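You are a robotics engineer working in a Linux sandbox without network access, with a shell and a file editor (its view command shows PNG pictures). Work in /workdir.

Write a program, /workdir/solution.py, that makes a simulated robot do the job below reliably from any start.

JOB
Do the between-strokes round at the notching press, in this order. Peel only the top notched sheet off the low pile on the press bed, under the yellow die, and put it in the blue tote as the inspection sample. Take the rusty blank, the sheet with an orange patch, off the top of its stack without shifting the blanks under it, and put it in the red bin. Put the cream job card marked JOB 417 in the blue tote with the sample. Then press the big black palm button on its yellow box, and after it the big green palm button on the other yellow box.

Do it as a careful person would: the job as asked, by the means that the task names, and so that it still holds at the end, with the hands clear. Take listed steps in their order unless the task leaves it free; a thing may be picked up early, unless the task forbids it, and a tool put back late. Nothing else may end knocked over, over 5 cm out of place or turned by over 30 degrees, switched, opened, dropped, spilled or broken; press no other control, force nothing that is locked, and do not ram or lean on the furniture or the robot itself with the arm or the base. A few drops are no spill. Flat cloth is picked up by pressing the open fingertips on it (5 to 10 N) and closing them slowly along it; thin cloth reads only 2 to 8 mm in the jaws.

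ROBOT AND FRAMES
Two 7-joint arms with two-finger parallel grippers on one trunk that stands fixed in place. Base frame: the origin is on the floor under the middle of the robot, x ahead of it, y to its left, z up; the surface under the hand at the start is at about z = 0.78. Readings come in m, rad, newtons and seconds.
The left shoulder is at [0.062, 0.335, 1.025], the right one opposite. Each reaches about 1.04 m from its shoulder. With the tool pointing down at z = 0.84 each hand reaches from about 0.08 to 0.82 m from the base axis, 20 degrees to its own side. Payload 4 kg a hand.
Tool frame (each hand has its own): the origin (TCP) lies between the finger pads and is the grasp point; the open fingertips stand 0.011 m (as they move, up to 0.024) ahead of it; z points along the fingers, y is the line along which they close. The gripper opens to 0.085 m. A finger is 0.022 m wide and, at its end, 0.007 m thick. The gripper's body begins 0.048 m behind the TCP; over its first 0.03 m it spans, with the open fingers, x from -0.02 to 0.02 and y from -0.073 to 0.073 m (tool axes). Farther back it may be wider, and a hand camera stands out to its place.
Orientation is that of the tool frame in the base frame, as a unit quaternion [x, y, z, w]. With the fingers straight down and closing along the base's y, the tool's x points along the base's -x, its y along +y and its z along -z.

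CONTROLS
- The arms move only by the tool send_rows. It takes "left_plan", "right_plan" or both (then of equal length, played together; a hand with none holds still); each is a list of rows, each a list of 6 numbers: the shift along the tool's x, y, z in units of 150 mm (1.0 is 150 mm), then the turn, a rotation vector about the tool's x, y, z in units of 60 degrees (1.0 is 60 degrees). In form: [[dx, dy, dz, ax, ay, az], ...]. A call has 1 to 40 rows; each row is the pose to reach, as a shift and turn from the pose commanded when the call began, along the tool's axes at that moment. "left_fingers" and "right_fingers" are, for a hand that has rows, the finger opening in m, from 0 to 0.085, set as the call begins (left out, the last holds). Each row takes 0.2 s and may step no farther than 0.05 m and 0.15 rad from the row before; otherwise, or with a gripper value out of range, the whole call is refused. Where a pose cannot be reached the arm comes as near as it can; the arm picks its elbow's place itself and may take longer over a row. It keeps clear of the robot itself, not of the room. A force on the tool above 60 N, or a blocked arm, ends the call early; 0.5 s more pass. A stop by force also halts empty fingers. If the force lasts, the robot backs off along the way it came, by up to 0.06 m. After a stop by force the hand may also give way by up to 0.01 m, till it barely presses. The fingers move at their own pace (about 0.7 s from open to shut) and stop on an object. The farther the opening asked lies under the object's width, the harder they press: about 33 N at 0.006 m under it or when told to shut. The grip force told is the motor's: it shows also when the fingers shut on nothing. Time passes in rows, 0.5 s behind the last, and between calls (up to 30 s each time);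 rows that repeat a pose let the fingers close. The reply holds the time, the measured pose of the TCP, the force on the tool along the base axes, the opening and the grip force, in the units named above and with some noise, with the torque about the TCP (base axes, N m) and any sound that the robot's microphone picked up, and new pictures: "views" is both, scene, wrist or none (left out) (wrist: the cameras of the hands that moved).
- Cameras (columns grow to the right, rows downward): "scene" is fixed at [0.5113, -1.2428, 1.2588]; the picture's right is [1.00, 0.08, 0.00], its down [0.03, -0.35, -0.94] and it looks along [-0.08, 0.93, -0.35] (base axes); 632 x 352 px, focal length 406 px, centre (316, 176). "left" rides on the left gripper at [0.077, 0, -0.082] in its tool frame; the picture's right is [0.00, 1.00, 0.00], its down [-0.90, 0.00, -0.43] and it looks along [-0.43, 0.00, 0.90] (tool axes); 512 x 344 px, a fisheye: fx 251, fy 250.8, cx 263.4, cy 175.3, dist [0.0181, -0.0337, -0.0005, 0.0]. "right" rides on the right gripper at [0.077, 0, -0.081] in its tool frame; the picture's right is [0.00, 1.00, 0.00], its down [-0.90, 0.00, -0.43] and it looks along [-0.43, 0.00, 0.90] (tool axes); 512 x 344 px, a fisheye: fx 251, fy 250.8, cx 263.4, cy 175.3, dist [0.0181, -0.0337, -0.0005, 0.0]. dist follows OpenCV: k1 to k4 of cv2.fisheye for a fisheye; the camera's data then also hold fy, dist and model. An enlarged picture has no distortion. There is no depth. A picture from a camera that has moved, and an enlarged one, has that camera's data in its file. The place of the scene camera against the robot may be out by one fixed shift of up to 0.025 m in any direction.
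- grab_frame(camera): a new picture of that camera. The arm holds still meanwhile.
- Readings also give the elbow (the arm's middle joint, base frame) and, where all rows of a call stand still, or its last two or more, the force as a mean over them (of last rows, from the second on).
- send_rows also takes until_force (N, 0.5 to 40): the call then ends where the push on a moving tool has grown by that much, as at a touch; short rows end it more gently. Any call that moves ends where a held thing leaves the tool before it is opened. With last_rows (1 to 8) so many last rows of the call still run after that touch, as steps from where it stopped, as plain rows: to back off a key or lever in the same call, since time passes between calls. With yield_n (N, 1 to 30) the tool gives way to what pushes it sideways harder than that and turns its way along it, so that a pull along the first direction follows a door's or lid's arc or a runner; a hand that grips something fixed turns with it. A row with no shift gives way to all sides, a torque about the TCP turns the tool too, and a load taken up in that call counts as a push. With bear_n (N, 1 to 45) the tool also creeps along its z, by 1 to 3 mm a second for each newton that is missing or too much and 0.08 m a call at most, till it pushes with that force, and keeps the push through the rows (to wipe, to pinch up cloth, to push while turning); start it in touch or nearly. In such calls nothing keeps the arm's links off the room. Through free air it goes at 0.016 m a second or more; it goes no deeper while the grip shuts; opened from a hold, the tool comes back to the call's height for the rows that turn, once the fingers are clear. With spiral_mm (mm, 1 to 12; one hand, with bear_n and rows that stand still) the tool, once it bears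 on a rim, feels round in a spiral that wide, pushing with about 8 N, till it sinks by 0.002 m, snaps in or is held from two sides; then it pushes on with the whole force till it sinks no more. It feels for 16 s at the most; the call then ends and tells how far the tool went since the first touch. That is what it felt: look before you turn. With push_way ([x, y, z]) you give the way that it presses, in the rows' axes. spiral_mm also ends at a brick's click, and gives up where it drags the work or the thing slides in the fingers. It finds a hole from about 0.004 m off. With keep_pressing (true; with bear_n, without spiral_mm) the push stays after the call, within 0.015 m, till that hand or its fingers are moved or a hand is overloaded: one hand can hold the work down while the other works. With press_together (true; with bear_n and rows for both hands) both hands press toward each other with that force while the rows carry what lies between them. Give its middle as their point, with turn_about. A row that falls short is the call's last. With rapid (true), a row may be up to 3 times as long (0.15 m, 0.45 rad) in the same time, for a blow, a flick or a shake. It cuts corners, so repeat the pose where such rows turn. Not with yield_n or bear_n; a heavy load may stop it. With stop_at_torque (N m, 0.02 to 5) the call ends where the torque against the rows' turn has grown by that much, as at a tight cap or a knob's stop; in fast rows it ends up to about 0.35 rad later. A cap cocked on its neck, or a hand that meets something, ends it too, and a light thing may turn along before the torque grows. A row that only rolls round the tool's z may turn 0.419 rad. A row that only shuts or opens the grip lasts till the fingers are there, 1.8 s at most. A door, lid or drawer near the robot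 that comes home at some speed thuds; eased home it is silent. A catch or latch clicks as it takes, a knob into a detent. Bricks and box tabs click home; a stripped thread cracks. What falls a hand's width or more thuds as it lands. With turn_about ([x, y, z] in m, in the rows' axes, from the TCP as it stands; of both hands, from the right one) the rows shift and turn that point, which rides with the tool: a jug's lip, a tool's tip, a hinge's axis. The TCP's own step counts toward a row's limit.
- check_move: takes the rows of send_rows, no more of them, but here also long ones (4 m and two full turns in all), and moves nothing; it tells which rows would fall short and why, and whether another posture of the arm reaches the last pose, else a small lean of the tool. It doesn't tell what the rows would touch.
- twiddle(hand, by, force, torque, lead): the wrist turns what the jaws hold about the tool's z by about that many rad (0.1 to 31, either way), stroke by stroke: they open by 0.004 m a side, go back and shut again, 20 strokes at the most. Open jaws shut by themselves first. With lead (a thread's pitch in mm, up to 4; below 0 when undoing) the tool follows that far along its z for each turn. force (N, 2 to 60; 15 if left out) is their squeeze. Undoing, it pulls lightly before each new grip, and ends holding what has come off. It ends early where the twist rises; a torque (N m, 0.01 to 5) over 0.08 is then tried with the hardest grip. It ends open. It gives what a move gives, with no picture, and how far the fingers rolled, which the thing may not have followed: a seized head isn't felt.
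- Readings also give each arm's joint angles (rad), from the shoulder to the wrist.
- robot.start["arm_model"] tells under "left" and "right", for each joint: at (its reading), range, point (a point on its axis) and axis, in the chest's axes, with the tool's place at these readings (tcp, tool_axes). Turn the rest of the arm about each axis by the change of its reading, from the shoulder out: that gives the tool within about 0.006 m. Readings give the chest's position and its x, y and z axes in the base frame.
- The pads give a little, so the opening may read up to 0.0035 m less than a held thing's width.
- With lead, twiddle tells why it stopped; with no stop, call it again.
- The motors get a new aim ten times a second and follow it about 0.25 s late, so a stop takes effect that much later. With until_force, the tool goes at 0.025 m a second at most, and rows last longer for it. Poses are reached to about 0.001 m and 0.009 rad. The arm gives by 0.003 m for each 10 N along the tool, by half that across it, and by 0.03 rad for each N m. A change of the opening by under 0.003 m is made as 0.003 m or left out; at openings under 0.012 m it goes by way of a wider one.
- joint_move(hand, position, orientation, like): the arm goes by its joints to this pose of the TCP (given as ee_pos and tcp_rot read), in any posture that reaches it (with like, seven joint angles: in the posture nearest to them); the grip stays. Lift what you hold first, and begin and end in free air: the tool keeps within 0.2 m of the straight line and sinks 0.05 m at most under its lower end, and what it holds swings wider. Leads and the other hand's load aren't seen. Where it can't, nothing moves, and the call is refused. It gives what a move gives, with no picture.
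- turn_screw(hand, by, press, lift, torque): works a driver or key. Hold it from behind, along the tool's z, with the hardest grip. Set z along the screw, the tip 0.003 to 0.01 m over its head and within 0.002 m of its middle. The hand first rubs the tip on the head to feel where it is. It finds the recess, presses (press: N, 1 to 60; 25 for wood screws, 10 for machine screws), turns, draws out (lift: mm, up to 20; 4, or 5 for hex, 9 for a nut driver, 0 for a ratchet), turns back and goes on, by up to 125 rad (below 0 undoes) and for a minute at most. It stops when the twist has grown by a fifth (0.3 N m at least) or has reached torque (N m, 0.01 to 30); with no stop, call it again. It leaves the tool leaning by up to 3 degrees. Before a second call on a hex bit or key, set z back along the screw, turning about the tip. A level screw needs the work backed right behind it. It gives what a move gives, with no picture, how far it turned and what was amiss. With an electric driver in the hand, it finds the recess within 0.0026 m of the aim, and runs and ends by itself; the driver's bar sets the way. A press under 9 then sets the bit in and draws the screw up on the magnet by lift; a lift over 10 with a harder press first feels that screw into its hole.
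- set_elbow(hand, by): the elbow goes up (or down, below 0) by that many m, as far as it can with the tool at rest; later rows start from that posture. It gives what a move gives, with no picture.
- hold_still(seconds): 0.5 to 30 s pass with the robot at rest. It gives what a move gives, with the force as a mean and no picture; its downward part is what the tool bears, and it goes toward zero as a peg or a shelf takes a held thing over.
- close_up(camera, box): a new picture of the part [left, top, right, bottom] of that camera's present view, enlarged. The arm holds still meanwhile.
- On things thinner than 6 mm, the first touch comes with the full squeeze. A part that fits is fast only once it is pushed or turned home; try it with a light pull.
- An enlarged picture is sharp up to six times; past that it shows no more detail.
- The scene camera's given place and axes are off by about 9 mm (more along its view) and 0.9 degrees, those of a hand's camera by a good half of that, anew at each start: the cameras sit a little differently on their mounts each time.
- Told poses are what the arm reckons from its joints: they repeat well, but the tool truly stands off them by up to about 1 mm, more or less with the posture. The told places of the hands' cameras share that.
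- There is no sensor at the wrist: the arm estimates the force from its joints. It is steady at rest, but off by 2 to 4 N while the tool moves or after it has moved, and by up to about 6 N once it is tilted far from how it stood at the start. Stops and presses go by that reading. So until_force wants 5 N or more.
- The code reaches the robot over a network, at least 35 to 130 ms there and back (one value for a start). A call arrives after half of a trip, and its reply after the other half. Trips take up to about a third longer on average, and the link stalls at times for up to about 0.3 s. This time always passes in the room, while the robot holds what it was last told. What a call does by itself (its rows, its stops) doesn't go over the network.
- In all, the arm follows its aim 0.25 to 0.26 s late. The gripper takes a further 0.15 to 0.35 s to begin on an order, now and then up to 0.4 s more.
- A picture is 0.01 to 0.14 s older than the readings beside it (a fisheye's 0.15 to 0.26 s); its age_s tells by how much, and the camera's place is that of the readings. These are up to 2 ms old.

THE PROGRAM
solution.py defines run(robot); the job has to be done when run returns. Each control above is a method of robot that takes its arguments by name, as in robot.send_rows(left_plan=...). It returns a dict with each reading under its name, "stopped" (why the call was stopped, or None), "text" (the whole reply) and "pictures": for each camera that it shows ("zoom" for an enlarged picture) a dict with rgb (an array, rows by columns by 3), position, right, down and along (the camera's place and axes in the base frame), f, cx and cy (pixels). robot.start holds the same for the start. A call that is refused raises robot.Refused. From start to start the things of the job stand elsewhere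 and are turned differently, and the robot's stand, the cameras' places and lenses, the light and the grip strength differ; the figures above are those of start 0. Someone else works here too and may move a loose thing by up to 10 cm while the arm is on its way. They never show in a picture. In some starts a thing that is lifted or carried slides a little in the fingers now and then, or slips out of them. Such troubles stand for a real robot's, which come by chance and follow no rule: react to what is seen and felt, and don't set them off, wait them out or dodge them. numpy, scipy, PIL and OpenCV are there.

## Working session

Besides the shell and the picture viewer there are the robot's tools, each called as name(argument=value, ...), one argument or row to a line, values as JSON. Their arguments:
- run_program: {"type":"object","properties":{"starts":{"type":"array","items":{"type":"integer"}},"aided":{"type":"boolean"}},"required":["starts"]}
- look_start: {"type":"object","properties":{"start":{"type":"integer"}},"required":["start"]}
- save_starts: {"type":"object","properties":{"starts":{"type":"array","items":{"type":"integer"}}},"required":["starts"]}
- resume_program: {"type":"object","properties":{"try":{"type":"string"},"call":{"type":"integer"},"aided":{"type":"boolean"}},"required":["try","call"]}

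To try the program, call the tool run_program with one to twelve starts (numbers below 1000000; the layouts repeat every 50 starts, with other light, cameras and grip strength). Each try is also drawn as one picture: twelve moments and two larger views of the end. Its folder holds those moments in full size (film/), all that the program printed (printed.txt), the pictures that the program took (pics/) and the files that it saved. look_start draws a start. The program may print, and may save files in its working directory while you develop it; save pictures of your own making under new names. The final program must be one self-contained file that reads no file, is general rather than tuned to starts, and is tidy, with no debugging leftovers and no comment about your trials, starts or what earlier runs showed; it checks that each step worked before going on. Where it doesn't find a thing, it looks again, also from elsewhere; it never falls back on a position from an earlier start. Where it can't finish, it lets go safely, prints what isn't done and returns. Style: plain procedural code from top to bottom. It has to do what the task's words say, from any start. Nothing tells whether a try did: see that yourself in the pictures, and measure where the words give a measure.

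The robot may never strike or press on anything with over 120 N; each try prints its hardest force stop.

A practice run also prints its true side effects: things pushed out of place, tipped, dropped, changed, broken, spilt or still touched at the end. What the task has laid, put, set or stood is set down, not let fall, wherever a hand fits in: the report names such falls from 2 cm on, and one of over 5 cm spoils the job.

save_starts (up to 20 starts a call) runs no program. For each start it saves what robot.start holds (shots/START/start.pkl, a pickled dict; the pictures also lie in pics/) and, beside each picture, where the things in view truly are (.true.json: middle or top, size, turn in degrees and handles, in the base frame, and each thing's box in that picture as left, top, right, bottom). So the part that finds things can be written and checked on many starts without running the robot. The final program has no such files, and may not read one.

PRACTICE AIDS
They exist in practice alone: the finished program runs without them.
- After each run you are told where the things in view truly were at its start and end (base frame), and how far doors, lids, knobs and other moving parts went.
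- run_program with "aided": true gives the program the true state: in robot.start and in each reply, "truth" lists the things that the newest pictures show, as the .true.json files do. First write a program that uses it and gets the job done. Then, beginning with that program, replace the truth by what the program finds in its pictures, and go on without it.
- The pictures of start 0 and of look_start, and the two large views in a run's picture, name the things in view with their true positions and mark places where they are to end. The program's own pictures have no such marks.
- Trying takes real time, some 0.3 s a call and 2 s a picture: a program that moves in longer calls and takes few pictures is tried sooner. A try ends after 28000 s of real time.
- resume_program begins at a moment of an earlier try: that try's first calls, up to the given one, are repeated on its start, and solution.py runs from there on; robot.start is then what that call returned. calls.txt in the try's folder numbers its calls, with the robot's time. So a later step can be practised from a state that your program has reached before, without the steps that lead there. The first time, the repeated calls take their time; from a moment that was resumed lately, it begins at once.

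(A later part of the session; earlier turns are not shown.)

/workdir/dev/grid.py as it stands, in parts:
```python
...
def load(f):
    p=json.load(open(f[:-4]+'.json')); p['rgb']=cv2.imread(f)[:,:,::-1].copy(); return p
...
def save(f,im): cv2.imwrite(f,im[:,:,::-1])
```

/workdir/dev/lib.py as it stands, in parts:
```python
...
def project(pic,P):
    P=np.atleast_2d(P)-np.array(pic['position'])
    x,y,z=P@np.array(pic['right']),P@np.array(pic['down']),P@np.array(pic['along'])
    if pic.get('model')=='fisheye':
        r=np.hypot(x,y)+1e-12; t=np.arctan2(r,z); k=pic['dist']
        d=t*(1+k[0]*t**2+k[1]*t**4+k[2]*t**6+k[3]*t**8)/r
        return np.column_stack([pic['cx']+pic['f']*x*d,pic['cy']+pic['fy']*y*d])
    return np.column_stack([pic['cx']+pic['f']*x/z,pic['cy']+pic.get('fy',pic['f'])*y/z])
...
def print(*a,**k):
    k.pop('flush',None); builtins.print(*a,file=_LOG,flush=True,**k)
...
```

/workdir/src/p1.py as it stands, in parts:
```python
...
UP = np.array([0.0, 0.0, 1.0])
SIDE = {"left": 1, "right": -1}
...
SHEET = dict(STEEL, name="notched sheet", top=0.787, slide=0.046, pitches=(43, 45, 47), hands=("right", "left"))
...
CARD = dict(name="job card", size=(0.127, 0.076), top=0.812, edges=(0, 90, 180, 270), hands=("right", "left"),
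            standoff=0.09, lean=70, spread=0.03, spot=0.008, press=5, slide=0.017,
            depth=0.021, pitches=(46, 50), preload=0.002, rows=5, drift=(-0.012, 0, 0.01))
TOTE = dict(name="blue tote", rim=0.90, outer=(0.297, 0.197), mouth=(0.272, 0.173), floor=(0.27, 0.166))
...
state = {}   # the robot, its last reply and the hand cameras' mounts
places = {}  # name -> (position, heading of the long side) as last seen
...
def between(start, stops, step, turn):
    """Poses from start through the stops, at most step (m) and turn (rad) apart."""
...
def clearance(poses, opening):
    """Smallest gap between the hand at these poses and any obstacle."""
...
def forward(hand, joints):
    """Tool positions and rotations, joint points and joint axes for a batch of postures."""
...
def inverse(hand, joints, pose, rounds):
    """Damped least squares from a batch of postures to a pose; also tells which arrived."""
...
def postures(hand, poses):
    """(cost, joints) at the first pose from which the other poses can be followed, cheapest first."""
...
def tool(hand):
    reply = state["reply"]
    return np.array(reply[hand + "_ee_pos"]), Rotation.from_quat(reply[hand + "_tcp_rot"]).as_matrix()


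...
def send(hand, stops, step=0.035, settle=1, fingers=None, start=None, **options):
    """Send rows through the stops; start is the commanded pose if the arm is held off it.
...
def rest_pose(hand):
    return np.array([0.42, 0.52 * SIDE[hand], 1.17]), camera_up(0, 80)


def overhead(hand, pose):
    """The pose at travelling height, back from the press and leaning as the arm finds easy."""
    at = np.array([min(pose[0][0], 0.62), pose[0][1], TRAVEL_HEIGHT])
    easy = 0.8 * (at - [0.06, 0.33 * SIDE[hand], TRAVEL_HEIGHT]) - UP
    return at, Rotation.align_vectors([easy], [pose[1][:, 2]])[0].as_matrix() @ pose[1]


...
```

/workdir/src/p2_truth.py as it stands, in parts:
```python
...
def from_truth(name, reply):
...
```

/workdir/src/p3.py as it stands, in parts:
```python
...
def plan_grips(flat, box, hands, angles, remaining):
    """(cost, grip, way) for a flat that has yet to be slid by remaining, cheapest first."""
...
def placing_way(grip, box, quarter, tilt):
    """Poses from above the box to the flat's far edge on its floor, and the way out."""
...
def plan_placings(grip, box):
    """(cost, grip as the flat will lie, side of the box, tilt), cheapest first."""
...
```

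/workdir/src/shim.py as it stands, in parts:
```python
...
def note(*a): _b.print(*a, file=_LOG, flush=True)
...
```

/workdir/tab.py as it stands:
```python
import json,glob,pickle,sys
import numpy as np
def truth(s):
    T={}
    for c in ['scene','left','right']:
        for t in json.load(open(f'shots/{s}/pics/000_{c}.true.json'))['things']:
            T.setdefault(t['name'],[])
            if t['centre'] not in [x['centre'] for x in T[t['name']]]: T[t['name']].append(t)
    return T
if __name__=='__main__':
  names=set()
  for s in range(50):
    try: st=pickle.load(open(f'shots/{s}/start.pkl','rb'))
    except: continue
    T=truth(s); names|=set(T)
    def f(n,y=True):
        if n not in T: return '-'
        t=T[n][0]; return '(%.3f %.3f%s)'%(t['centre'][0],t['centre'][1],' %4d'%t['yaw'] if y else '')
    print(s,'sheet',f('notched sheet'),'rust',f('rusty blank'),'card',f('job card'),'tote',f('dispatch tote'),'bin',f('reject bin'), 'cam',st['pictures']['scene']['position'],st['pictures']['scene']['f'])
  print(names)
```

```bash
cd /workdir && grep -h -A3 BUTTON runs/019_start68/log.txt | cut -c1-200 | head; grep -h -B3 BUTTON runs/019_start70/log.txt | cut -c1-200; cat > src/t2.py <<'EOF'
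def run(robot):
    state.update(robot=robot, reply=robot.start, mounts={})
    hand="right"
    p,R=tool(hand); start=(p,R)
    for d in np.arange(0.011,0.032,0.0015):
        pose=(p-d*UP,R)
        send(hand,[pose],start=start,settle=2); start=pose
        note("   ",round(d,4), [(t["name"][:5],{k:v for k,v in t.items() if k not in ("name","size","yaw","tilt")}) for t in state["reply"]["truth"] if t["name"]=="green palm button"])
        if state["reply"]["right_wrist_force"][2]>45: break
    send(hand,[(p,R)],start=start)
EOF
cat src/p1.py src/p2_truth.py src/p3.py src/shim.py src/t2.py > solution.py; tail -12 runs/025_start142/calls.txt
```

```text
BUTTON [ 0.0002  0.0006 -0.0043] False
131 296.5 r send_rows  send<press_button [ 0.5348 -0.0196  0.9082] F [0.6 4.5 0.5] w 0.0 18.2  
132 298.7 r send_rows  send<move<rise [ 0.5352 -0.0188  1.1306] F [0.3 0.7 1. ] w 0.0 18.6  
133 302.4 r joint_move swing<travel<press_button [ 0.485  -0.3997  1.1297] F [ 1.5  1.9 -0.4] w 0.0 18.8 [-1.2  0.6 -1.8  1.6 -2.4 -1.4  2.6] 
--
BUTTON [ 0.0003  0.0002 -0.0044] True
138 313.3 r send_rows  send<press_button [ 0.5344 -0.4009  0.9092] F [0.2 2.8 0.6] w 0.0 18.4  
139 315.4 r send_rows  send<move<rise [ 0.5333 -0.3999  1.1298] F [ 4.6 -0.4 -0.7] w 0.0 17.9  
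126 270.1 l send_rows  send<press_button [0.635  0.1295 0.8748] F [-3.7  2.  12.2] w 0.0 11.0   heard: click
127 273.1 l send_rows  send<press_button [0.6349 0.1296 0.8772] F [-2.7  0.5  3.8] w 0.0 11.1  the force on the tool change
128 277.7 l send_rows  send<press_button [0.635  0.1295 0.8767] F [-3.3  1.   4.1] w 0.0 10.8  the force on the tool change
BUTTON [ 0.     -0.0005 -0.0045] False
--
136 296.5 r send_rows  send<press_button [ 0.6345 -0.2503  0.8752] F [-4.7  0.3 12.8] w 0.0 11.0   heard: click
137 299.2 r send_rows  send<press_button [ 0.6347 -0.2501  0.8772] F [-2.   1.1  6.1] w 0.0 10.9  the force on the tool change
138 303.5 r send_rows  send<press_button [ 0.635  -0.2501  0.8773] F [-1.9  0.   6.2] w 0.0 10.7  the force on the tool change
BUTTON [ 0.     -0.0001 -0.0039] False
123 276.4 s joint_move
124 278.0 s send_rows
125 278.1 s grab_frame
126 280.6 s send_rows
127 284.9 s send_rows
128 286.9 s send_rows
129 288.9 s send_rows
130 291.1 s send_rows
131 293.1 s send_rows
132 295.1 s send_rows
133 296.3 s send_rows
134 298.6 s send_rows
```

resume_program(
  try="025_start142",
  call=126,
  aided=true,
)

```text
start 142: the program ran to its end; ended at 299 s after 15 calls; force stops 0; side effects: none; picture: runs/026_start142/film.png
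truly, at the start (base frame, m): notched sheet middle [0.819, -0.153, 0.787], turned -77.0 degrees; dispatch tote middle [0.338, -0.63, 0.84], turned 164.0 degrees; rusty blank middle [0.702, 0.284, 0.88], turned -90.0 degrees; reject bin middle [0.46, -0.102, 0.842], turned 84.0 degrees; job card middle [0.3, -0.27, 0.811], turned -90.0 degrees; black palm button middle [0.535, 0.03, 0.849], slid to -0.0 (shut 0.0, open 0.006); green palm button middle [0.535, -0.35, 0.849], slid to -0.0 (shut 0.0, open 0.006); counter reset button middle [0.515, 0.205, 0.852], slid to -0.0 (shut 0.0, open 0.005); sanding block middle [0.3, -0.27, 0.795], turned -90.0 degrees; mode selector middle [0.53, 0.3, 0.854], turned to 0.0 degrees (shut 0.0, open 60.0)
truly, at the end (base frame, m): notched sheet middle [0.342, -0.614, 0.784], turned -17.0 degrees; dispatch tote middle [0.338, -0.63, 0.84], turned 164.0 degrees; rusty blank middle [0.461, -0.105, 0.784], turned 174.0 degrees; reject bin middle [0.46, -0.103, 0.843], turned 84.0 degrees; job card middle [0.4, -0.647, 0.786], turned 164.0 degrees; black palm button middle [0.535, 0.03, 0.849], slid to -0.0 (shut 0.0, open 0.006); green palm button middle [0.535, -0.35, 0.849], slid to -0.0 (shut 0.0, open 0.006); sanding block middle [0.299, -0.277, 0.795], turned -90.0 degrees; emergency stop knob middle [0.535, 0.48, 0.869], slid to 0.0 (shut 0.0, open 0.008); start button middle [0.52, 0.415, 0.852], slid to -0.0 (shut 0.0, open 0.005); notched sheet middle [0.807, -0.147, 0.781], turned -82.0 degrees; notched sheet middle [0.81, -0.148, 0.783], turned -81.0 degrees; notched sheet middle [0.813, -0.149, 0.784], turned -80.0 degrees; notched sheet middle [0.812, -0.146, 0.783], turned -82.0 degrees; notched sheet middle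 [0.817, -0.15, 0.786], turned -78.0 degrees; notched sheet middle [0.811, -0.144, 0.782], turned -83.0 degrees
truly, parts that move: black palm button slides from 0 (shut) to 6 (open) mm: -0 at the start, -0 to 3.7 on the way, -0 at the end; green palm button slides from 0 (shut) to 6 (open) mm: -0 at the start, -0 to 6 on the way, -0 at the end; counter reset button slides from 0 (shut) to 5 (open) mm: -0 at the start, -0 to -0 on the way, -0 at the end; mode selector turns from 0 (shut) to 60 (open) degrees: 0 at the start, 0 to 0 on the way, 0 at the end; stop button slides from 0 (shut) to 5 (open) mm: -0 at the start, -0 to -0 on the way, -0 at the end; start button slides from 0 (shut) to 5 (open) mm: -0 at the start, -0 to -0 on the way, -0 at the end; emergency stop knob slides from 0 (shut) to 8 (open) mm: 0 at the start, 0 to 0 on the way, 0 at the end; mains isolator turns from 0 (shut) to 90 (open) degrees: 90 at the start, 90 to 90 on the way, 90 at the end
```

```bash
cd /workdir && cat runs/026_start142/log.txt | cut -c1-220
```

```text
  1 281.9 r send_rows  send [ 0.5349 -0.3503  0.8819] F [ 0.6 -1.3  0.9] w 0.0 18.9  
    0.011 [('green', {'centre': [0.535, -0.35, 0.849], 'moves': 'slides', 'axis': [0.0, 0.0, -1.0], 'now': -0.0, 'shut_open': [0.0, 0.006]})]
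  2 283.1 r send_rows  send [ 0.5351 -0.3503  0.8812] F [ 0.8 -1.7  2.4] w 0.0 13.1  
    0.0125 [('green', {'centre': [0.535, -0.35, 0.849], 'moves': 'slides', 'axis': [0.0, 0.0, -1.0], 'now': 0.0003, 'shut_open': [0.0, 0.006]})]
  3 284.3 r send_rows  send [ 0.5352 -0.3503  0.8799] F [ 0.6 -1.7  3.8] w 0.0 13.3  
    0.014 [('green', {'centre': [0.535, -0.35, 0.848], 'moves': 'slides', 'axis': [0.0, 0.0, -1.0], 'now': 0.0014, 'shut_open': [0.0, 0.006]})]
  4 285.6 r send_rows  send [ 0.5351 -0.3501  0.8791] F [ 0.3 -1.5  4.9] w 0.0 13.0  
    0.0155 [('green', {'centre': [0.535, -0.35, 0.847], 'moves': 'slides', 'axis': [0.0, 0.0, -1.0], 'now': 0.0025, 'shut_open': [0.0, 0.006]})]
  5 286.8 r send_rows  send [ 0.535  -0.3502  0.878 ] F [ 0.1 -1.4  5.6] w 0.0 13.0  
    0.017 [('green', {'centre': [0.535, -0.35, 0.846], 'moves': 'slides', 'axis': [0.0, 0.0, -1.0], 'now': 0.0035, 'shut_open': [0.0, 0.006]})]
  6 288.0 r send_rows  send [ 0.535  -0.3502  0.8772] F [-0.1 -1.4  6.4] w 0.0 13.6   heard: click
    0.0185 [('green', {'centre': [0.535, -0.35, 0.845], 'moves': 'slides', 'axis': [0.0, 0.0, -1.0], 'now': 0.0043, 'shut_open': [0.0, 0.006]})]
  7 289.2 r send_rows  send [ 0.5351 -0.3502  0.8762] F [-0.7 -1.   7.3] w 0.0 12.9  
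    0.02 [('green', {'centre': [0.535, -0.35, 0.844], 'moves': 'slides', 'axis': [0.0, 0.0, -1.0], 'now': 0.0054, 'shut_open': [0.0, 0.006]})]
  8 290.4 r send_rows  send [ 0.535  -0.3504  0.8754] F [-1.6 -1.   9.2] w 0.0 13.5  
    0.0215 [('green', {'centre': [0.535, -0.35, 0.843], 'moves': 'slides', 'axis': [0.0, 0.0, -1.0], 'now': 0.006, 'shut_open': [0.0, 0.006]})]
  9 291.6 r send_rows  send [ 0.535  -0.3504  0.8753] F [-2.1 -1.2 11.3] w 0.0 13.8  
    0.023 [('green', {'centre': [0.535, -0.35, 0.843], 'moves': 'slides', 'axis': [0.0, 0.0, -1.0], 'now': 0.006, 'shut_open': [0.0, 0.006]})]
 10 292.9 r send_rows  send [ 0.5349 -0.3504  0.8753] F [-3.4 -1.2 15. ] w 0.0 13.2  
    0.0245 [('green', {'centre': [0.535, -0.35, 0.843], 'moves': 'slides', 'axis': [0.0, 0.0, -1.0], 'now': 0.006, 'shut_open': [0.0, 0.006]})]
 11 294.1 r send_rows  send [ 0.5349 -0.3504  0.8752] F [-3.9 -1.2 16.9] w 0.0 13.1  
    0.026 [('green', {'centre': [0.535, -0.35, 0.843], 'moves': 'slides', 'axis': [0.0, 0.0, -1.0], 'now': 0.006, 'shut_open': [0.0, 0.006]})]
 12 295.3 r send_rows  send [ 0.5349 -0.3504  0.8752] F [-4.9 -1.2 20.5] w 0.0 13.3  
    0.0275 [('green', {'centre': [0.535, -0.35, 0.843], 'moves': 'slides', 'axis': [0.0, 0.0, -1.0], 'now': 0.006, 'shut_open': [0.0, 0.006]})]
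 13 296.5 r send_rows  send [ 0.5349 -0.3504  0.8752] F [-5.6 -1.3 22.5] w 0.0 12.7  
    0.029 [('green', {'centre': [0.535, -0.35, 0.843], 'moves': 'slides', 'axis': [0.0, 0.0, -1.0], 'now': 0.006, 'shut_open': [0.0, 0.006]})]
 14 297.8 r send_rows  send [ 0.535  -0.3503  0.8751] F [-6.4 -1.1 26. ] w 0.0 13.0  
    0.0305 [('green', {'centre': [0.535, -0.35, 0.843], 'moves': 'slides', 'axis': [0.0, 0.0, -1.0], 'now': 0.006, 'shut_open': [0.0, 0.006]})]
 15 298.8 r send_rows  send [ 0.5349 -0.35    0.8927] F [ 1.3 -0.6 -0.1] w 0.0 18.5  
```

```bash
cd /workdir && cat > /tmp/a.py <<'EOF'
import sys,pickle,types,time
sys.path.insert(0,'/workdir')
from tab import truth
exec(''.join(open('/workdir/src/'+f).read() for f in ['p1.py','p2_truth.py','p3.py']))
np.set_printoptions(precision=2,suppress=True,linewidth=200)
note=lambda *a:None
def setup(s):
    st=pickle.load(open(f'/workdir/shots/{s}/start.pkl','rb')); state.update(robot=types.SimpleNamespace(start=st),reply=dict(st)); places.clear()
    for h in SIDE: state['reply'][h+'_joint angles']=postures(h,[rest_pose(h)])[0][1]
    T={'truth':[t for v in truth(s).values() for t in v]}
    for n in ["blue tote","red bin","black","green","job card","notched sheet","rusty blank"]: from_truth(n,T)
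    if 'black' not in places: places['black']=(places['notched sheet'][0]+[-0.284,0.183,0.07],0)
def why(hand,now,poses):
    state['reply'][hand+'_joint angles']=now
    print('now',now,'->',poses[0][0],poses[0][1][:,2])
    for c,j in postures(hand,poses)[:3]:
        tcp,R,_,_=forward(hand,np.linspace(now,j,16))
        print('  ',round(c,2),j,'low %.2f tilt %.2f clear'%(tcp[:,2].min(),R[:,2,2].max()),np.array([clearance([(a,b)],0.085) for a,b in zip(tcp,R)]))
    return j
for s,flat in ((11,CARD),(38,CARD),(41,SHEET)):
    setup(s); c,g,way=plan_grips(flat,TOTE,flat['hands'],flat['edges'],flat['slide'])[0]; h=g['hand']; print(s,g)
    j=why(h,state['reply'][h+'_joint angles'],way)
    j=postures(h,way)[0][1]
    for stop in between(way[0],way[1:]+[overhead(h,way[-1])],0.08,0.35): j=inverse(h,j[None],stop,4)[0][0]
    _,held,q,t=plan_placings(g,TOTE)[0]
    why(h,j,placing_way(held,TOTE,q,t))
EOF
python3 /tmp/a.py
```

```text
11 {'angle': 180.0, 'length': 0.076, 'width': 0.127, 'depth': 0.021, 'pitch': 46, 'roll': 1, 'skew': 0, 'offset': 0.0, 'hand': 'right'}
now [-0.55  0.11  0.01  1.36 -0.09  1.52  0.56] -> [ 0.39 -0.31  1.13] [ 0.26  0.02 -0.97]
   4.97 [ 1.83  0.39  2.31  1.78 -0.43  1.41 -2.63] low 1.09 tilt -0.97 clear [0.26 0.24 0.22 0.21 0.2  0.19 0.19 0.19 0.2  0.2  0.2  0.21 0.21 0.19 0.18 0.17]
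now [ 0.75 -0.28  0.48  1.82  0.18  1.35 -1.87] -> [ 0.36 -0.63  1.17] [-0.01 -0.17 -0.98]
   0.38 [-0.77  0.19 -0.11  1.27  0.16  1.59  0.61] low 1.13 tilt -0.97 clear [0.16 0.17 0.18 0.19 0.2  0.21 0.22 0.24 0.25 0.25 0.26 0.25 0.25 0.25 0.25 0.26]
   0.4 [-0.71  0.18 -0.05  1.27  0.15  1.58  0.63] low 1.13 tilt -0.97 clear [0.16 0.17 0.18 0.19 0.2  0.21 0.22 0.24 0.25 0.25 0.25 0.25 0.25 0.25 0.25 0.26]
   0.41 [-0.9   0.2  -0.29  1.26  0.2   1.59  0.58] low 1.13 tilt -0.97 clear [0.16 0.17 0.18 0.19 0.2  0.21 0.22 0.24 0.25 0.25 0.25 0.25 0.25 0.25 0.25 0.26]
38 {'angle': 90.0, 'length': 0.127, 'width': 0.076, 'depth': 0.021, 'pitch': 50, 'roll': -1, 'skew': 0, 'offset': 0.0, 'hand': 'right'}
now [-0.55  0.11  0.01  1.36 -0.09  1.52  0.56] -> [ 0.3  -0.01  1.13] [ 0.18  0.24 -0.95]
   1.1 [ 0.54 -0.02 -0.36  1.65 -0.01  1.2   0.63] low 1.13 tilt -0.95 clear [0.26 0.25 0.25 0.25 0.25 0.24 0.24 0.24 0.23 0.23 0.23 0.23 0.23 0.23 0.24 0.22]
   1.1 [ 0.54 -0.02 -0.37  1.65 -0.01  1.2   0.63] low 1.13 tilt -0.95 clear [0.26 0.25 0.25 0.25 0.25 0.24 0.24 0.24 0.23 0.23 0.23 0.23 0.23 0.23 0.24 0.22]
   1.11 [ 0.48 -0.01 -0.42  1.65 -0.01  1.2   0.64] low 1.13 tilt -0.95 clear [0.26 0.25 0.25 0.25 0.25 0.24 0.24 0.24 0.23 0.23 0.23 0.23 0.23 0.23 0.24 0.22]
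now [ 0.65  0.   -0.29  1.63 -0.    1.19 -1.  ] -> [ 0.39 -0.26  1.17] [ 0.06  0.16 -0.98]
   0.26 [-0.04 -0.01 -0.11  1.48 -0.16  1.59 -0.41] low 1.13 tilt -0.95 clear [0.22 0.22 0.22 0.22 0.22 0.22 0.22 0.22 0.23 0.23 0.24 0.24 0.24 0.24 0.24 0.24]
   0.26 [ 0.07 -0.01  0.    1.49 -0.16  1.59 -0.41] low 1.13 tilt -0.95 clear [0.22 0.22 0.22 0.22 0.22 0.22 0.22 0.22 0.23 0.23 0.24 0.24 0.24 0.24 0.24 0.24]
   0.27 [ 0.11 -0.01  0.04  1.49 -0.16  1.59 -0.41] low 1.13 tilt -0.95 clear [0.22 0.22 0.22 0.22 0.22 0.22 0.22 0.22 0.23 0.23 0.24 0.24 0.24 0.24 0.24 0.24]
41 {'angle': 13.0, 'length': 0.12, 'width': 0.185, 'depth': 0.031, 'pitch': 47, 'roll': 1, 'skew': 55, 'offset': -0.0148, 'hand': 'right'}
now [-0.55  0.11  0.01  1.36 -0.09  1.52  0.56] -> [ 0.62 -0.13  1.13] [ 0.4   0.14 -0.9 ]
   1.56 [-0.08  0.44 -0.7   1.23  0.38  1.14 -0.35] low 1.13 tilt -0.90 clear [0.28 0.29 0.3  0.3  0.29 0.27 0.25 0.23 0.22 0.21 0.2  0.19 0.19 0.19 0.18 0.19]
   1.61 [-0.06  0.43 -0.65  1.23  0.35  1.13 -0.33] low 1.13 tilt -0.90 clear [0.28 0.29 0.3  0.3  0.29 0.27 0.25 0.23 0.22 0.21 0.2  0.19 0.19 0.19 0.18 0.19]
   4.39 [ 0.77  0.39  0.69  1.26 -0.35  1.14  0.15] low 1.13 tilt -0.90 clear [0.28 0.29 0.3  0.3  0.29 0.27 0.25 0.23 0.22 0.21 0.2  0.19 0.19 0.18 0.18 0.19]
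now [ 0.53  0.35  0.33  1.27  2.98 -1.1  -1.37] -> [ 0.47 -0.16  1.17] [ 0.82 -0.1  -0.56]
   1.53 [ 0.55 -0.1  -0.31  1.98  1.02  0.91 -1.3 ] low 1.13 tilt -0.18 clear [0.19 0.19 0.19 0.2  0.2  0.2  0.21 0.21 0.22 0.22 0.23 0.25 0.27 0.25 0.23 0.21]
   1.53 [ 0.5  -0.1  -0.36  1.98  1.01  0.9  -1.3 ] low 1.13 tilt -0.18 clear [0.19 0.19 0.19 0.2  0.2  0.2  0.2  0.21 0.21 0.22 0.23 0.25 0.27 0.25 0.23 0.21]
   1.54 [ 0.69 -0.1  -0.19  1.99  1.03  0.92 -1.32] low 1.13 tilt -0.18 clear [0.19 0.19 0.2  0.2  0.2  0.2  0.21 0.21 0.22 0.23 0.24 0.25 0.26 0.24 0.22 0.21]
```

```bash
cd /workdir && python3 - <<'EOF'
import json,glob
for s in (0,1,2,3,4,5,6,7,8,9,10,11,28,42):
    j=json.load(open(glob.glob(f'shots/{s}/pics/*scene.json')[0])) if glob.glob(f'shots/{s}/pics/*scene.json') else None
    print(s,j and [round(x,2) for x in j['position']])
EOF
ls shots/0 shots/0/*; cat tab.py; cat dev/lib.py | head -60; cat dev/grid.py
```

```text
0 [0.51, -1.24, 1.26]
1 [0.74, -1.12, 1.34]
2 [0.23, 1.18, 1.37]
3 [0.39, 0.89, 1.37]
4 [1.14, 0.89, 1.39]
5 [0.96, 0.61, 1.3]
6 [0.71, 0.92, 1.3]
7 [0.11, 0.82, 1.21]
8 [0.21, -1.08, 1.17]
9 [0.96, 0.66, 1.15]
10 [0.82, 0.7, 1.36]
11 [0.33, 0.75, 1.22]
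28 [0.15, -1.21, 1.18]
42 [0.22, 1.47, 1.55]
shots/0/start.pkl

shots/0:
pics
start.pkl

shots/0/pics:
000_left.json
000_left.png
000_left.true.json
000_right.json
000_right.png
000_right.true.json
000_scene.json
000_scene.png
000_scene.true.json
import json,glob,pickle,sys
import numpy as np
def truth(s):
    T={}
    for c in ['scene','left','right']:
        for t in json.load(open(f'shots/{s}/pics/000_{c}.true.json'))['things']:
            T.setdefault(t['name'],[])
            if t['centre'] not in [x['centre'] for x in T[t['name']]]: T[t['name']].append(t)
    return T
if __name__=='__main__':
  names=set()
  for s in range(50):
    try: st=pickle.load(open(f'shots/{s}/start.pkl','rb'))
    except: continue
    T=truth(s); names|=set(T)
    def f(n,y=True):
        if n not in T: return '-'
        t=T[n][0]; return '(%.3f %.3f%s)'%(t['centre'][0],t['centre'][1],' %4d'%t['yaw'] if y else '')
    print(s,'sheet',f('notched sheet'),'rust',f('rusty blank'),'card',f('job card'),'tote',f('dispatch tote'),'bin',f('reject bin'), 'cam',st['pictures']['scene']['position'],st['pictures']['scene']['f'])
  print(names)
import numpy as np, cv2, pickle
from scipy.spatial.transform import Rotation as Rot
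np.set_printoptions(precision=4, suppress=True, linewidth=150)
S = {}
def unit(v):
    v=np.asarray(v,float); return v/np.linalg.norm(v)
def frame(z, y):
    z=unit(z); y=np.asarray(y,float); y=unit(y-z*(y@z)); return np.column_stack([np.cross(y,z),y,z])
def rot(axis,deg): return Rot.from_rotvec(unit(axis)*np.radians(deg)).as_matrix()
DOWN=frame([0,0,-1],[0,1,0])
def init(robot):
    S['robot']=robot; S['r']=robot.start
def pose(h):
    r=S['r']; return np.array(r[h+'_ee_pos']), Rot.from_quat(r[h+'_tcp_rot']).as_matrix()
def force(h): return np.array(S['r'][h+'_wrist_force'])
def rows_for(p0,R0,way,step,turn):
    rows=[]; p,R=p0,R0
    for q,Q in way:
        q=np.asarray(q,float); Q=R if Q is None else Q
        rv=Rot.from_matrix(R.T@Q).as_rotvec()
        n=max(1,int(np.ceil(max(np.linalg.norm(q-p)/step,np.linalg.norm(rv)/turn))))
        for i in range(1,n+1):
            rows.append((p+(q-p)*i/n, R@Rot.from_rotvec(rv*i/n).as_matrix()))
        p,R=q,Q
    return rows
def rel(p0,R0,poses):
    return [[float(x) for x in list(R0.T@(p-p0)/0.15)+list(Rot.from_matrix(R0.T@R).as_rotvec()/np.radians(60))] for p,R in poses]
def go(h,way,step=0.04,turn=0.12,fingers=None,hold=0,**kw):
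    p0,R0=pose(h); poses=rows_for(p0,R0,way,step,turn); poses+= [poses[-1]]*hold
    while poses:
        p0,R0=pose(h)
        n=0
        while n<min(40,len(poses)) and np.linalg.norm(Rot.from_matrix(R0.T@poses[n][1]).as_rotvec())<2.6: n+=1
        a={h+'_plan':rel(p0,R0,poses[:n])}; a.update(kw)
        if fingers is not None: a[h+'_fingers']=float(fingers)
        S['r']=r=S['robot'].send_rows(**a); poses=poses[n:]
        if r['stopped']: break
    p,R=pose(h)
    print('go',h,'t=%.1f'%r['clock'],p,'err %.1fmm'%(1000*np.linalg.norm(p-np.array(way[-1][0]))),'F',force(h),'w',r[h+'_width'],r[h+'_grip_force'],'stop',r['stopped'],flush=True)
    return r
def grab(c):
    r=S['robot'].grab_frame(camera=c); S['last']=r; return r['pictures'][c]
def zoom(c,box):
    r=S['robot'].close_up(camera=c,box=[int(b) for b in box]); S['last']=r; return r['pictures']['zoom']
def project(pic,P):
    P=np.atleast_2d(P)-np.array(pic['position'])
    x,y,z=P@np.array(pic['right']),P@np.array(pic['down']),P@np.array(pic['along'])
    if pic.get('model')=='fisheye':
        r=np.hypot(x,y)+1e-12; t=np.arctan2(r,z); k=pic['dist']
        d=t*(1+k[0]*t**2+k[1]*t**4+k[2]*t**6+k[3]*t**8)/r
        return np.column_stack([pic['cx']+pic['f']*x*d,pic['cy']+pic['fy']*y*d])
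    return np.column_stack([pic['cx']+pic['f']*x/z,pic['cy']+pic.get('fy',pic['f'])*y/z])
def zoom_at(c,pic,P,half):
    u,v=project(pic,P)[0]; H,W=np.array(pic['rgb']).shape[:2]; hv=half*H/W
    u=np.clip(u,half,W-half); v=np.clip(v,hv,H-hv)
    return zoom(c,[u-half,v-hv,u+half,v+hv])
def thing(name,r=None):
    r=r or S['robot'].start
    t=r['truth']; t=t['things'] if isinstance(t,dict) else t
    return [x for x in t if x['name']==name]
import sys,json,cv2,numpy as np
sys.path.insert(0,'/workdir/dev')
from lib import *
def load(f):
    p=json.load(open(f[:-4]+'.json')); p['rgb']=cv2.imread(f)[:,:,::-1].copy(); return p
def ortho(pic,o,ex,ey,w,h,res):
    xs=(np.arange(int(w/res))+.5)*res-w/2; ys=(np.arange(int(h/res))+.5)*res-h/2
    X,Y=np.meshgrid(xs,ys); P=np.array(o)+X.reshape(-1,1)*np.array(ex)+Y.reshape(-1,1)*np.array(ey)
    uv=project(pic,P).astype(np.float32).reshape(X.shape+(2,))
    return cv2.remap(np.asarray(pic['rgb'],np.uint8),uv[...,0],uv[...,1],cv2.INTER_CUBIC)
def ticks(im,w,h,res,step=0.01):
    im=im.copy(); ov=im.copy()
    for k in range(-50,51):
        c=(255,255,0) if k%5==0 else (0,255,255)
        x=int(round((k*step+w/2)/res)); y=int(round((k*step+h/2)/res))
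        cv2.line(ov,(x,0),(x,9999),c,1); cv2.line(ov,(0,y),(9999,y),c,1)
        if k%5==0:
            cv2.putText(im,str(k),(x+2,12),0,0.4,(255,255,0),1); cv2.putText(im,str(k),(2,y-2),0,0.4,(255,255,0),1)
    return cv2.addWeighted(im,0.8,ov,0.2,0)
def save(f,im): cv2.imwrite(f,im[:,:,::-1])
```

```bash
cd /workdir && cat > /tmp/b.py <<'EOF'
import sys; sys.path.insert(0,'/workdir/dev'); sys.path.insert(0,'/workdir')
from grid import *; from tab import truth
ims=[]
for s in (28,7,42,0):
    p=load(f'shots/{s}/pics/000_scene.png'); B=np.array(truth(s)['notched sheet'][0]['centre']); 
    B=max([t['centre'] for t in truth(s)['notched sheet']],key=lambda c:c[2])+np.array([-0.284,0.183,0]); B[2]=0
    im=cv2.resize(p['rgb'],None,fx=1.2,fy=1.2)
    # planes x = B+0.2 (cyan), B+0.33 (magenta) outline in y,z
    for dx,c in ((0.2,(0,255,255)),(0.33,(255,0,255))):
        for y in (-0.6,-0.45,-0.3,0.0):
            q=project(p,[B+[dx,y,z] for z in (0.9,1.2,1.5)])*1.2
            cv2.polylines(im,[q.astype(np.int32)],False,c,1); cv2.putText(im,str(y),tuple(q[1].astype(int)),0,0.35,c)
    ims.append(im)
save('/tmp/m.png',np.vstack([np.hstack(ims[:2]),np.hstack(ims[2:])]))
EOF
python3 /tmp/b.py
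```

```text
(no output)
```

View /tmp/m.png

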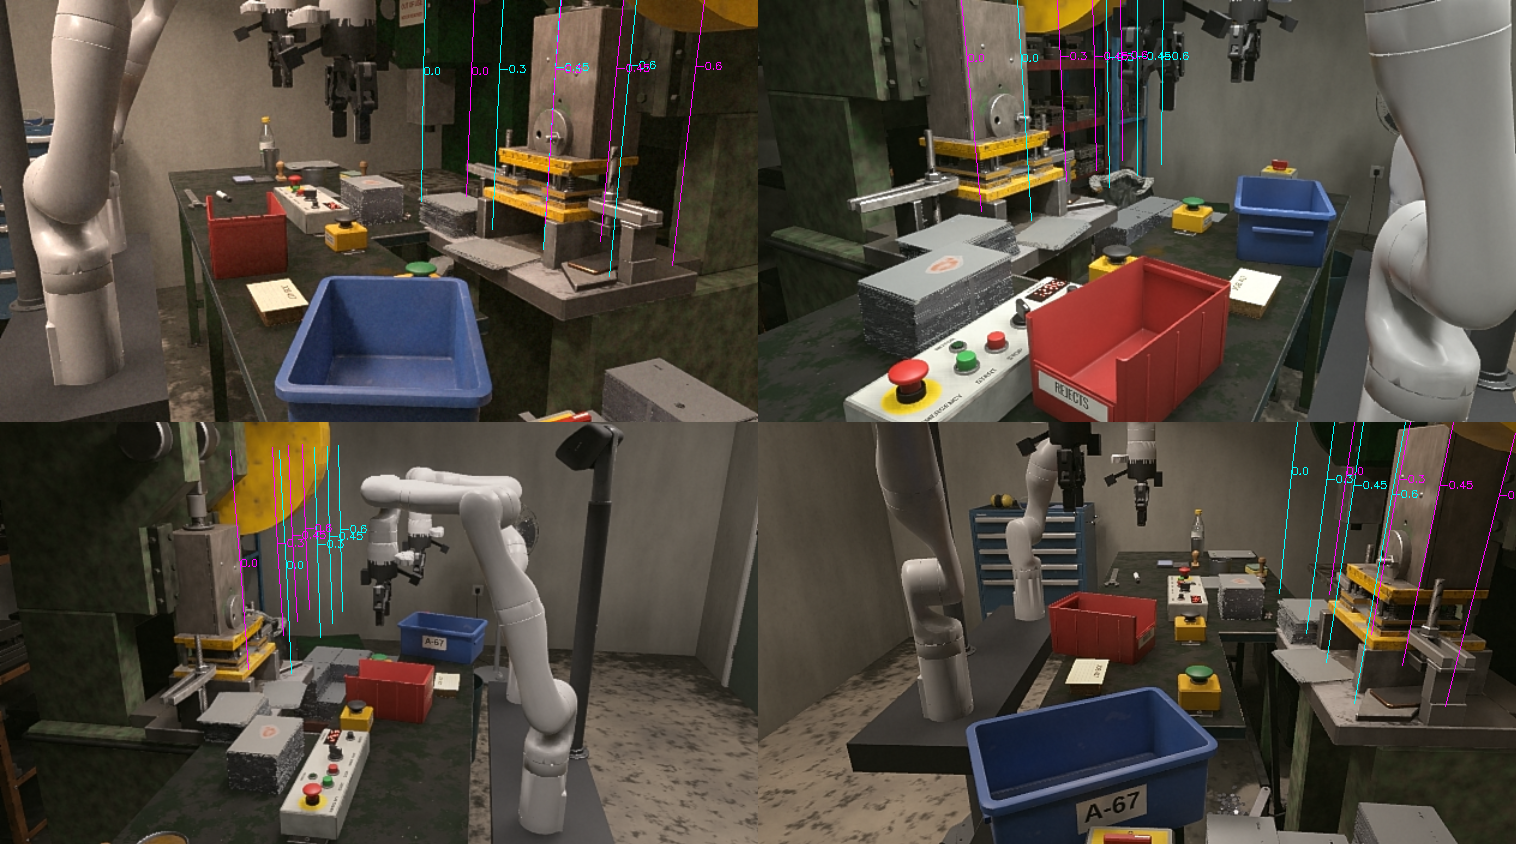

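View /workdir/runs/025_start102/film.png

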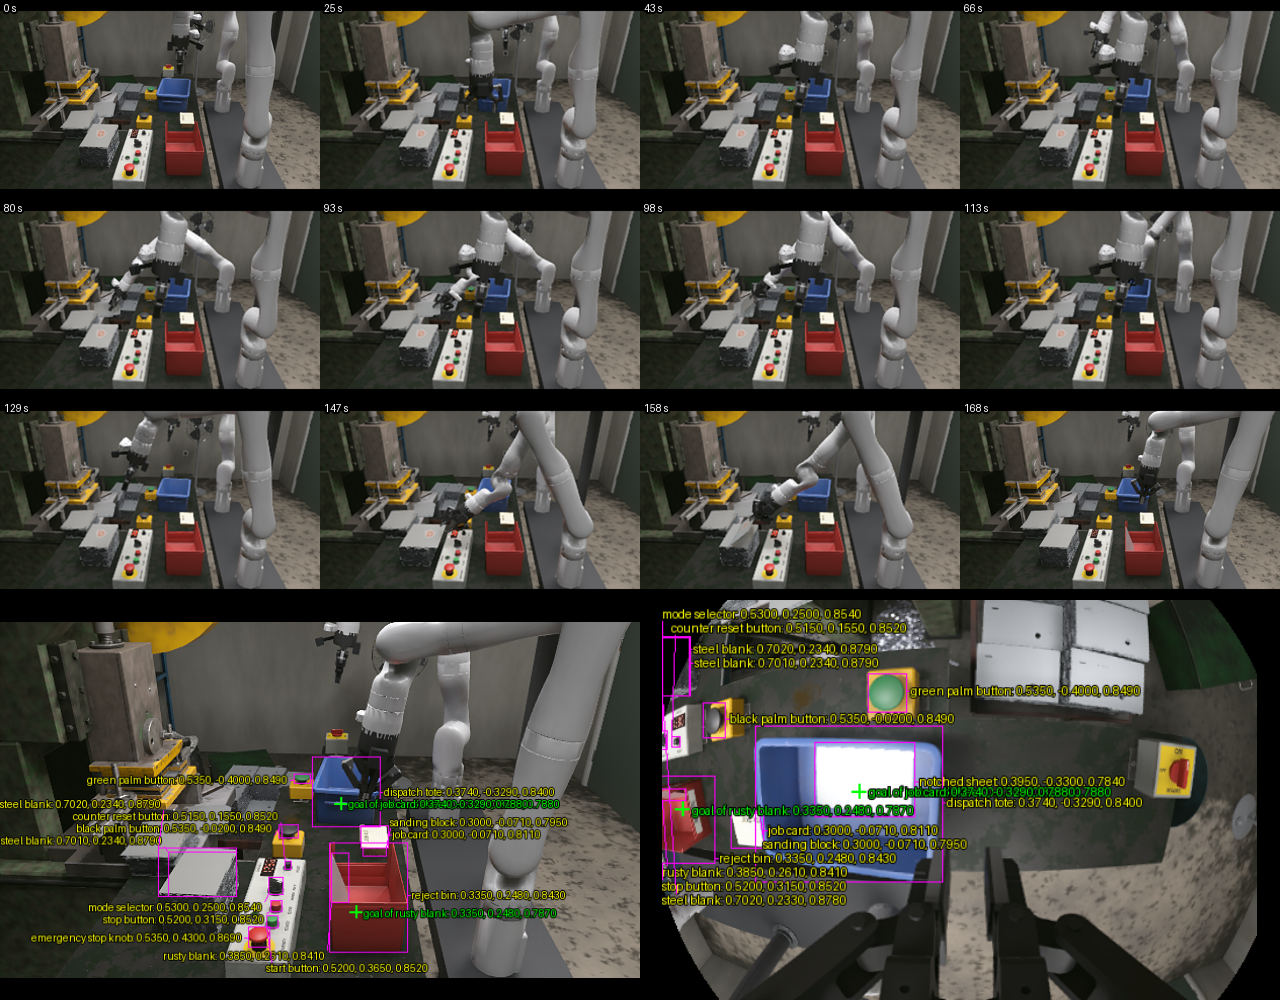

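```bash
cd /workdir && python3 - <<'EOF'
import re,glob
for f in sorted(glob.glob('runs/025_*/log.txt')):
    L=open(f).read().split('\n'); out=[]; cur=None
    for l in L:
        m=re.match(r'\s+HELD (\w+) \w+ \[(.*)\]',l)
        if m:
            v=[round(float(x)*1000) for x in m.group(2).split()]
            if cur!=m.group(1): cur=m.group(1); out.append('| '+cur); last=None
            if last is None or max(abs(a-b) for a,b in zip(v,last))>2: out.append(str(v)); last=v
    print(f[9:17],*out)
    print('      ',[re.sub(r'\s+',' ',l[6:]).replace('array','') for l in L if l.startswith('MOVED')])
EOF
```

```text
start102 | notched [0, 0, 51] [0, 0, 58] | rusty [-28, 0, 49]
       ['notched sheet (([ 0.819, -0.203, 0.787]), -77.0) [ 0.774 -0.213 0.787] -77.0', 'rusty blank (([0.702, 0.234, 0.88 ]), -90.0) [0.662 0.233 0.88 ] -90.0']
start108 | notched [0, -1, 53] | rusty [-28, 0, 51] | job [18, 0, 41]
       ['notched sheet (([ 0.819, -0.153, 0.787]), -77.0) [ 0.776 -0.163 0.787] -76.0', 'rusty blank (([0.702, 0.284, 0.88 ]), -90.0) [0.666 0.284 0.88 ] -90.0', 'job card (([ 0.3 , -0.262, 0.812]), -90.0) [ 0.318 -0.262 0.812] -90.0']
start111 | notched [0, 0, 53] [0, -1, 56] | rusty [-29, 1, 53]
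       ['notched sheet (([ 0.819, -0.203, 0.787]), -77.0) [ 0.786 -0.21 0.787] -78.0', 'notched sheet (([ 0.786, -0.21 , 0.787]), -78.0) [ 0.777 -0.212 0.787] -78.0', 'notched sheet (([ 0.777, -0.212, 0.787]), -78.0) [ 0.774 -0.213 0.787] -78.0', 'rusty blank (([0.702, 0.234, 0.88 ]), -90.0) [0.675 0.234 0.88 ] -90.0', 'rusty blank (([0.675, 0.234, 0.88 ]), -90.0) [0.666 0.233 0.88 ] -91.0']
start116 | notched [-1, -1, 52] | rusty [-28, -1, 47] | job [0, 0, 41]
       ['notched sheet (([ 0.819, -0.153, 0.787]), -77.0) [ 0.772 -0.165 0.787] -76.0', 'rusty blank (([0.702, 0.284, 0.88 ]), -90.0) [0.664 0.284 0.88 ] -90.0', 'job card (([0.3 , 0. , 0.812]), -90.0) [0.317 0. 0.812] -90.0']
start124 | notched [0, 0, 54] | rusty [28, -1, 52] | job [0, -1, 66]
       ['notched sheet (([ 0.819, -0.103, 0.787]), -77.0) [ 0.78 -0.112 0.787] -76.0', 'notched sheet (([ 0.78 , -0.112, 0.787]), -76.0) [ 0.772 -0.113 0.787] -76.0', 'rusty blank (([0.702, 0.334, 0.88 ]), -90.0) [0.67 0.333 0.88 ] -90.0', 'rusty blank (([0.67 , 0.333, 0.88 ]), -90.0) [0.664 0.333 0.88 ] -90.0', 'job card (([0.3 , 0.066, 0.812]), -90.0) [0.3 0.047 0.812] -90.0']
start127 | notched [0, 1, 52] [1, 1, 56] | rusty [-29, 1, 52] [-26, 0, 56] [-29, -1, 55] | job [-10, 1, 42]
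       ['notched sheet (([ 0.819, -0.203, 0.787]), -77.0) [ 0.782 -0.211 0.787] -77.0', 'notched sheet (([ 0.782, -0.211, 0.787]), -77.0) [ 0.774 -0.213 0.787] -78.0', 'rusty blank (([0.702, 0.234, 0.88 ]), -90.0) [0.671 0.234 0.88 ] -91.0', 'rusty blank (([0.671, 0.234, 0.88 ]), -91.0) [0.666 0.234 0.88 ] -91.0', 'job card (([0.3 , 0.039, 0.812]), -90.0) [0.318 0.039 0.812] -90.0']
start128 | notched [0, 0, 53] | rusty [-28, 0, 51] | job [-21, -1, 67] [-21, -5, 66]
       ['notched sheet (([ 0.869, -0.203, 0.787]), -77.0) [ 0.823 -0.213 0.787] -77.0', 'rusty blank (([0.752, 0.234, 0.88 ]), -90.0) [0.713 0.235 0.88 ] -90.0', 'job card (([ 0.35 , -0.319, 0.812]), -90.0) [ 0.35 -0.338 0.812] -90.0']
start133 | notched [-1, -1, 52] | rusty [-29, 0, 50] | job [0, 1, 42]
       ['notched sheet (([ 0.819, -0.103, 0.787]), -77.0) [ 0.777 -0.113 0.787] -77.0', 'rusty blank (([0.702, 0.334, 0.88 ]), -90.0) [0.667 0.333 0.88 ] -90.0', 'job card (([0.3 , 0.061, 0.812]), -90.0) [0.281 0.061 0.812] -90.0']
start138 | notched [-1, 2, 52] | rusty [28, 0, 50] [25, 1, 55] [29, 0, 54] | job [-1, 0, 67]
       ['notched sheet (([ 0.819, -0.103, 0.787]), -77.0) [ 0.782 -0.112 0.787] -77.0', 'notched sheet (([ 0.782, -0.112, 0.787]), -77.0) [ 0.774 -0.114 0.787] -77.0', 'rusty blank (([0.702, 0.334, 0.88 ]), -90.0) [0.675 0.335 0.88 ] -90.0', 'rusty blank (([0.675, 0.335, 0.88 ]), -90.0) [0.666 0.335 0.88 ] -90.0', 'job card (([0.3 , 0.076, 0.812]), -90.0) [0.3 0.057 0.812] -90.0']
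start141 | notched [-30, 0, 52]
       ['notched sheet (([ 0.819, -0.103, 0.787]), -77.0) [ 0.784 -0.111 0.787] -77.0', 'notched sheet (([ 0.784, -0.111, 0.787]), -77.0) [ 0.776 -0.113 0.787] -76.0']
start142 | notched [-29, -1, 51] | rusty [-28, 0, 50] | job [-1, 0, 67]
       ['notched sheet (([ 0.819, -0.153, 0.787]), -77.0) [ 0.775 -0.163 0.787] -77.0', 'rusty blank (([0.702, 0.284, 0.88 ]), -90.0) [0.665 0.283 0.88 ] -90.0', 'job card (([ 0.3 , -0.27 , 0.812]), -90.0) [ 0.299 -0.289 0.812] -90.0']
start149 | notched [-1, 1, 51] | rusty [-27, 0, 51] | job [1, 0, 41]
       ['notched sheet (([ 0.819, -0.203, 0.787]), -77.0) [ 0.774 -0.213 0.787] -77.0', 'rusty blank (([0.702, 0.234, 0.88 ]), -90.0) [0.666 0.234 0.88 ] -90.0', 'job card (([0.3 , 0.033, 0.812]), -90.0) [0.319 0.033 0.812] -90.0']
```

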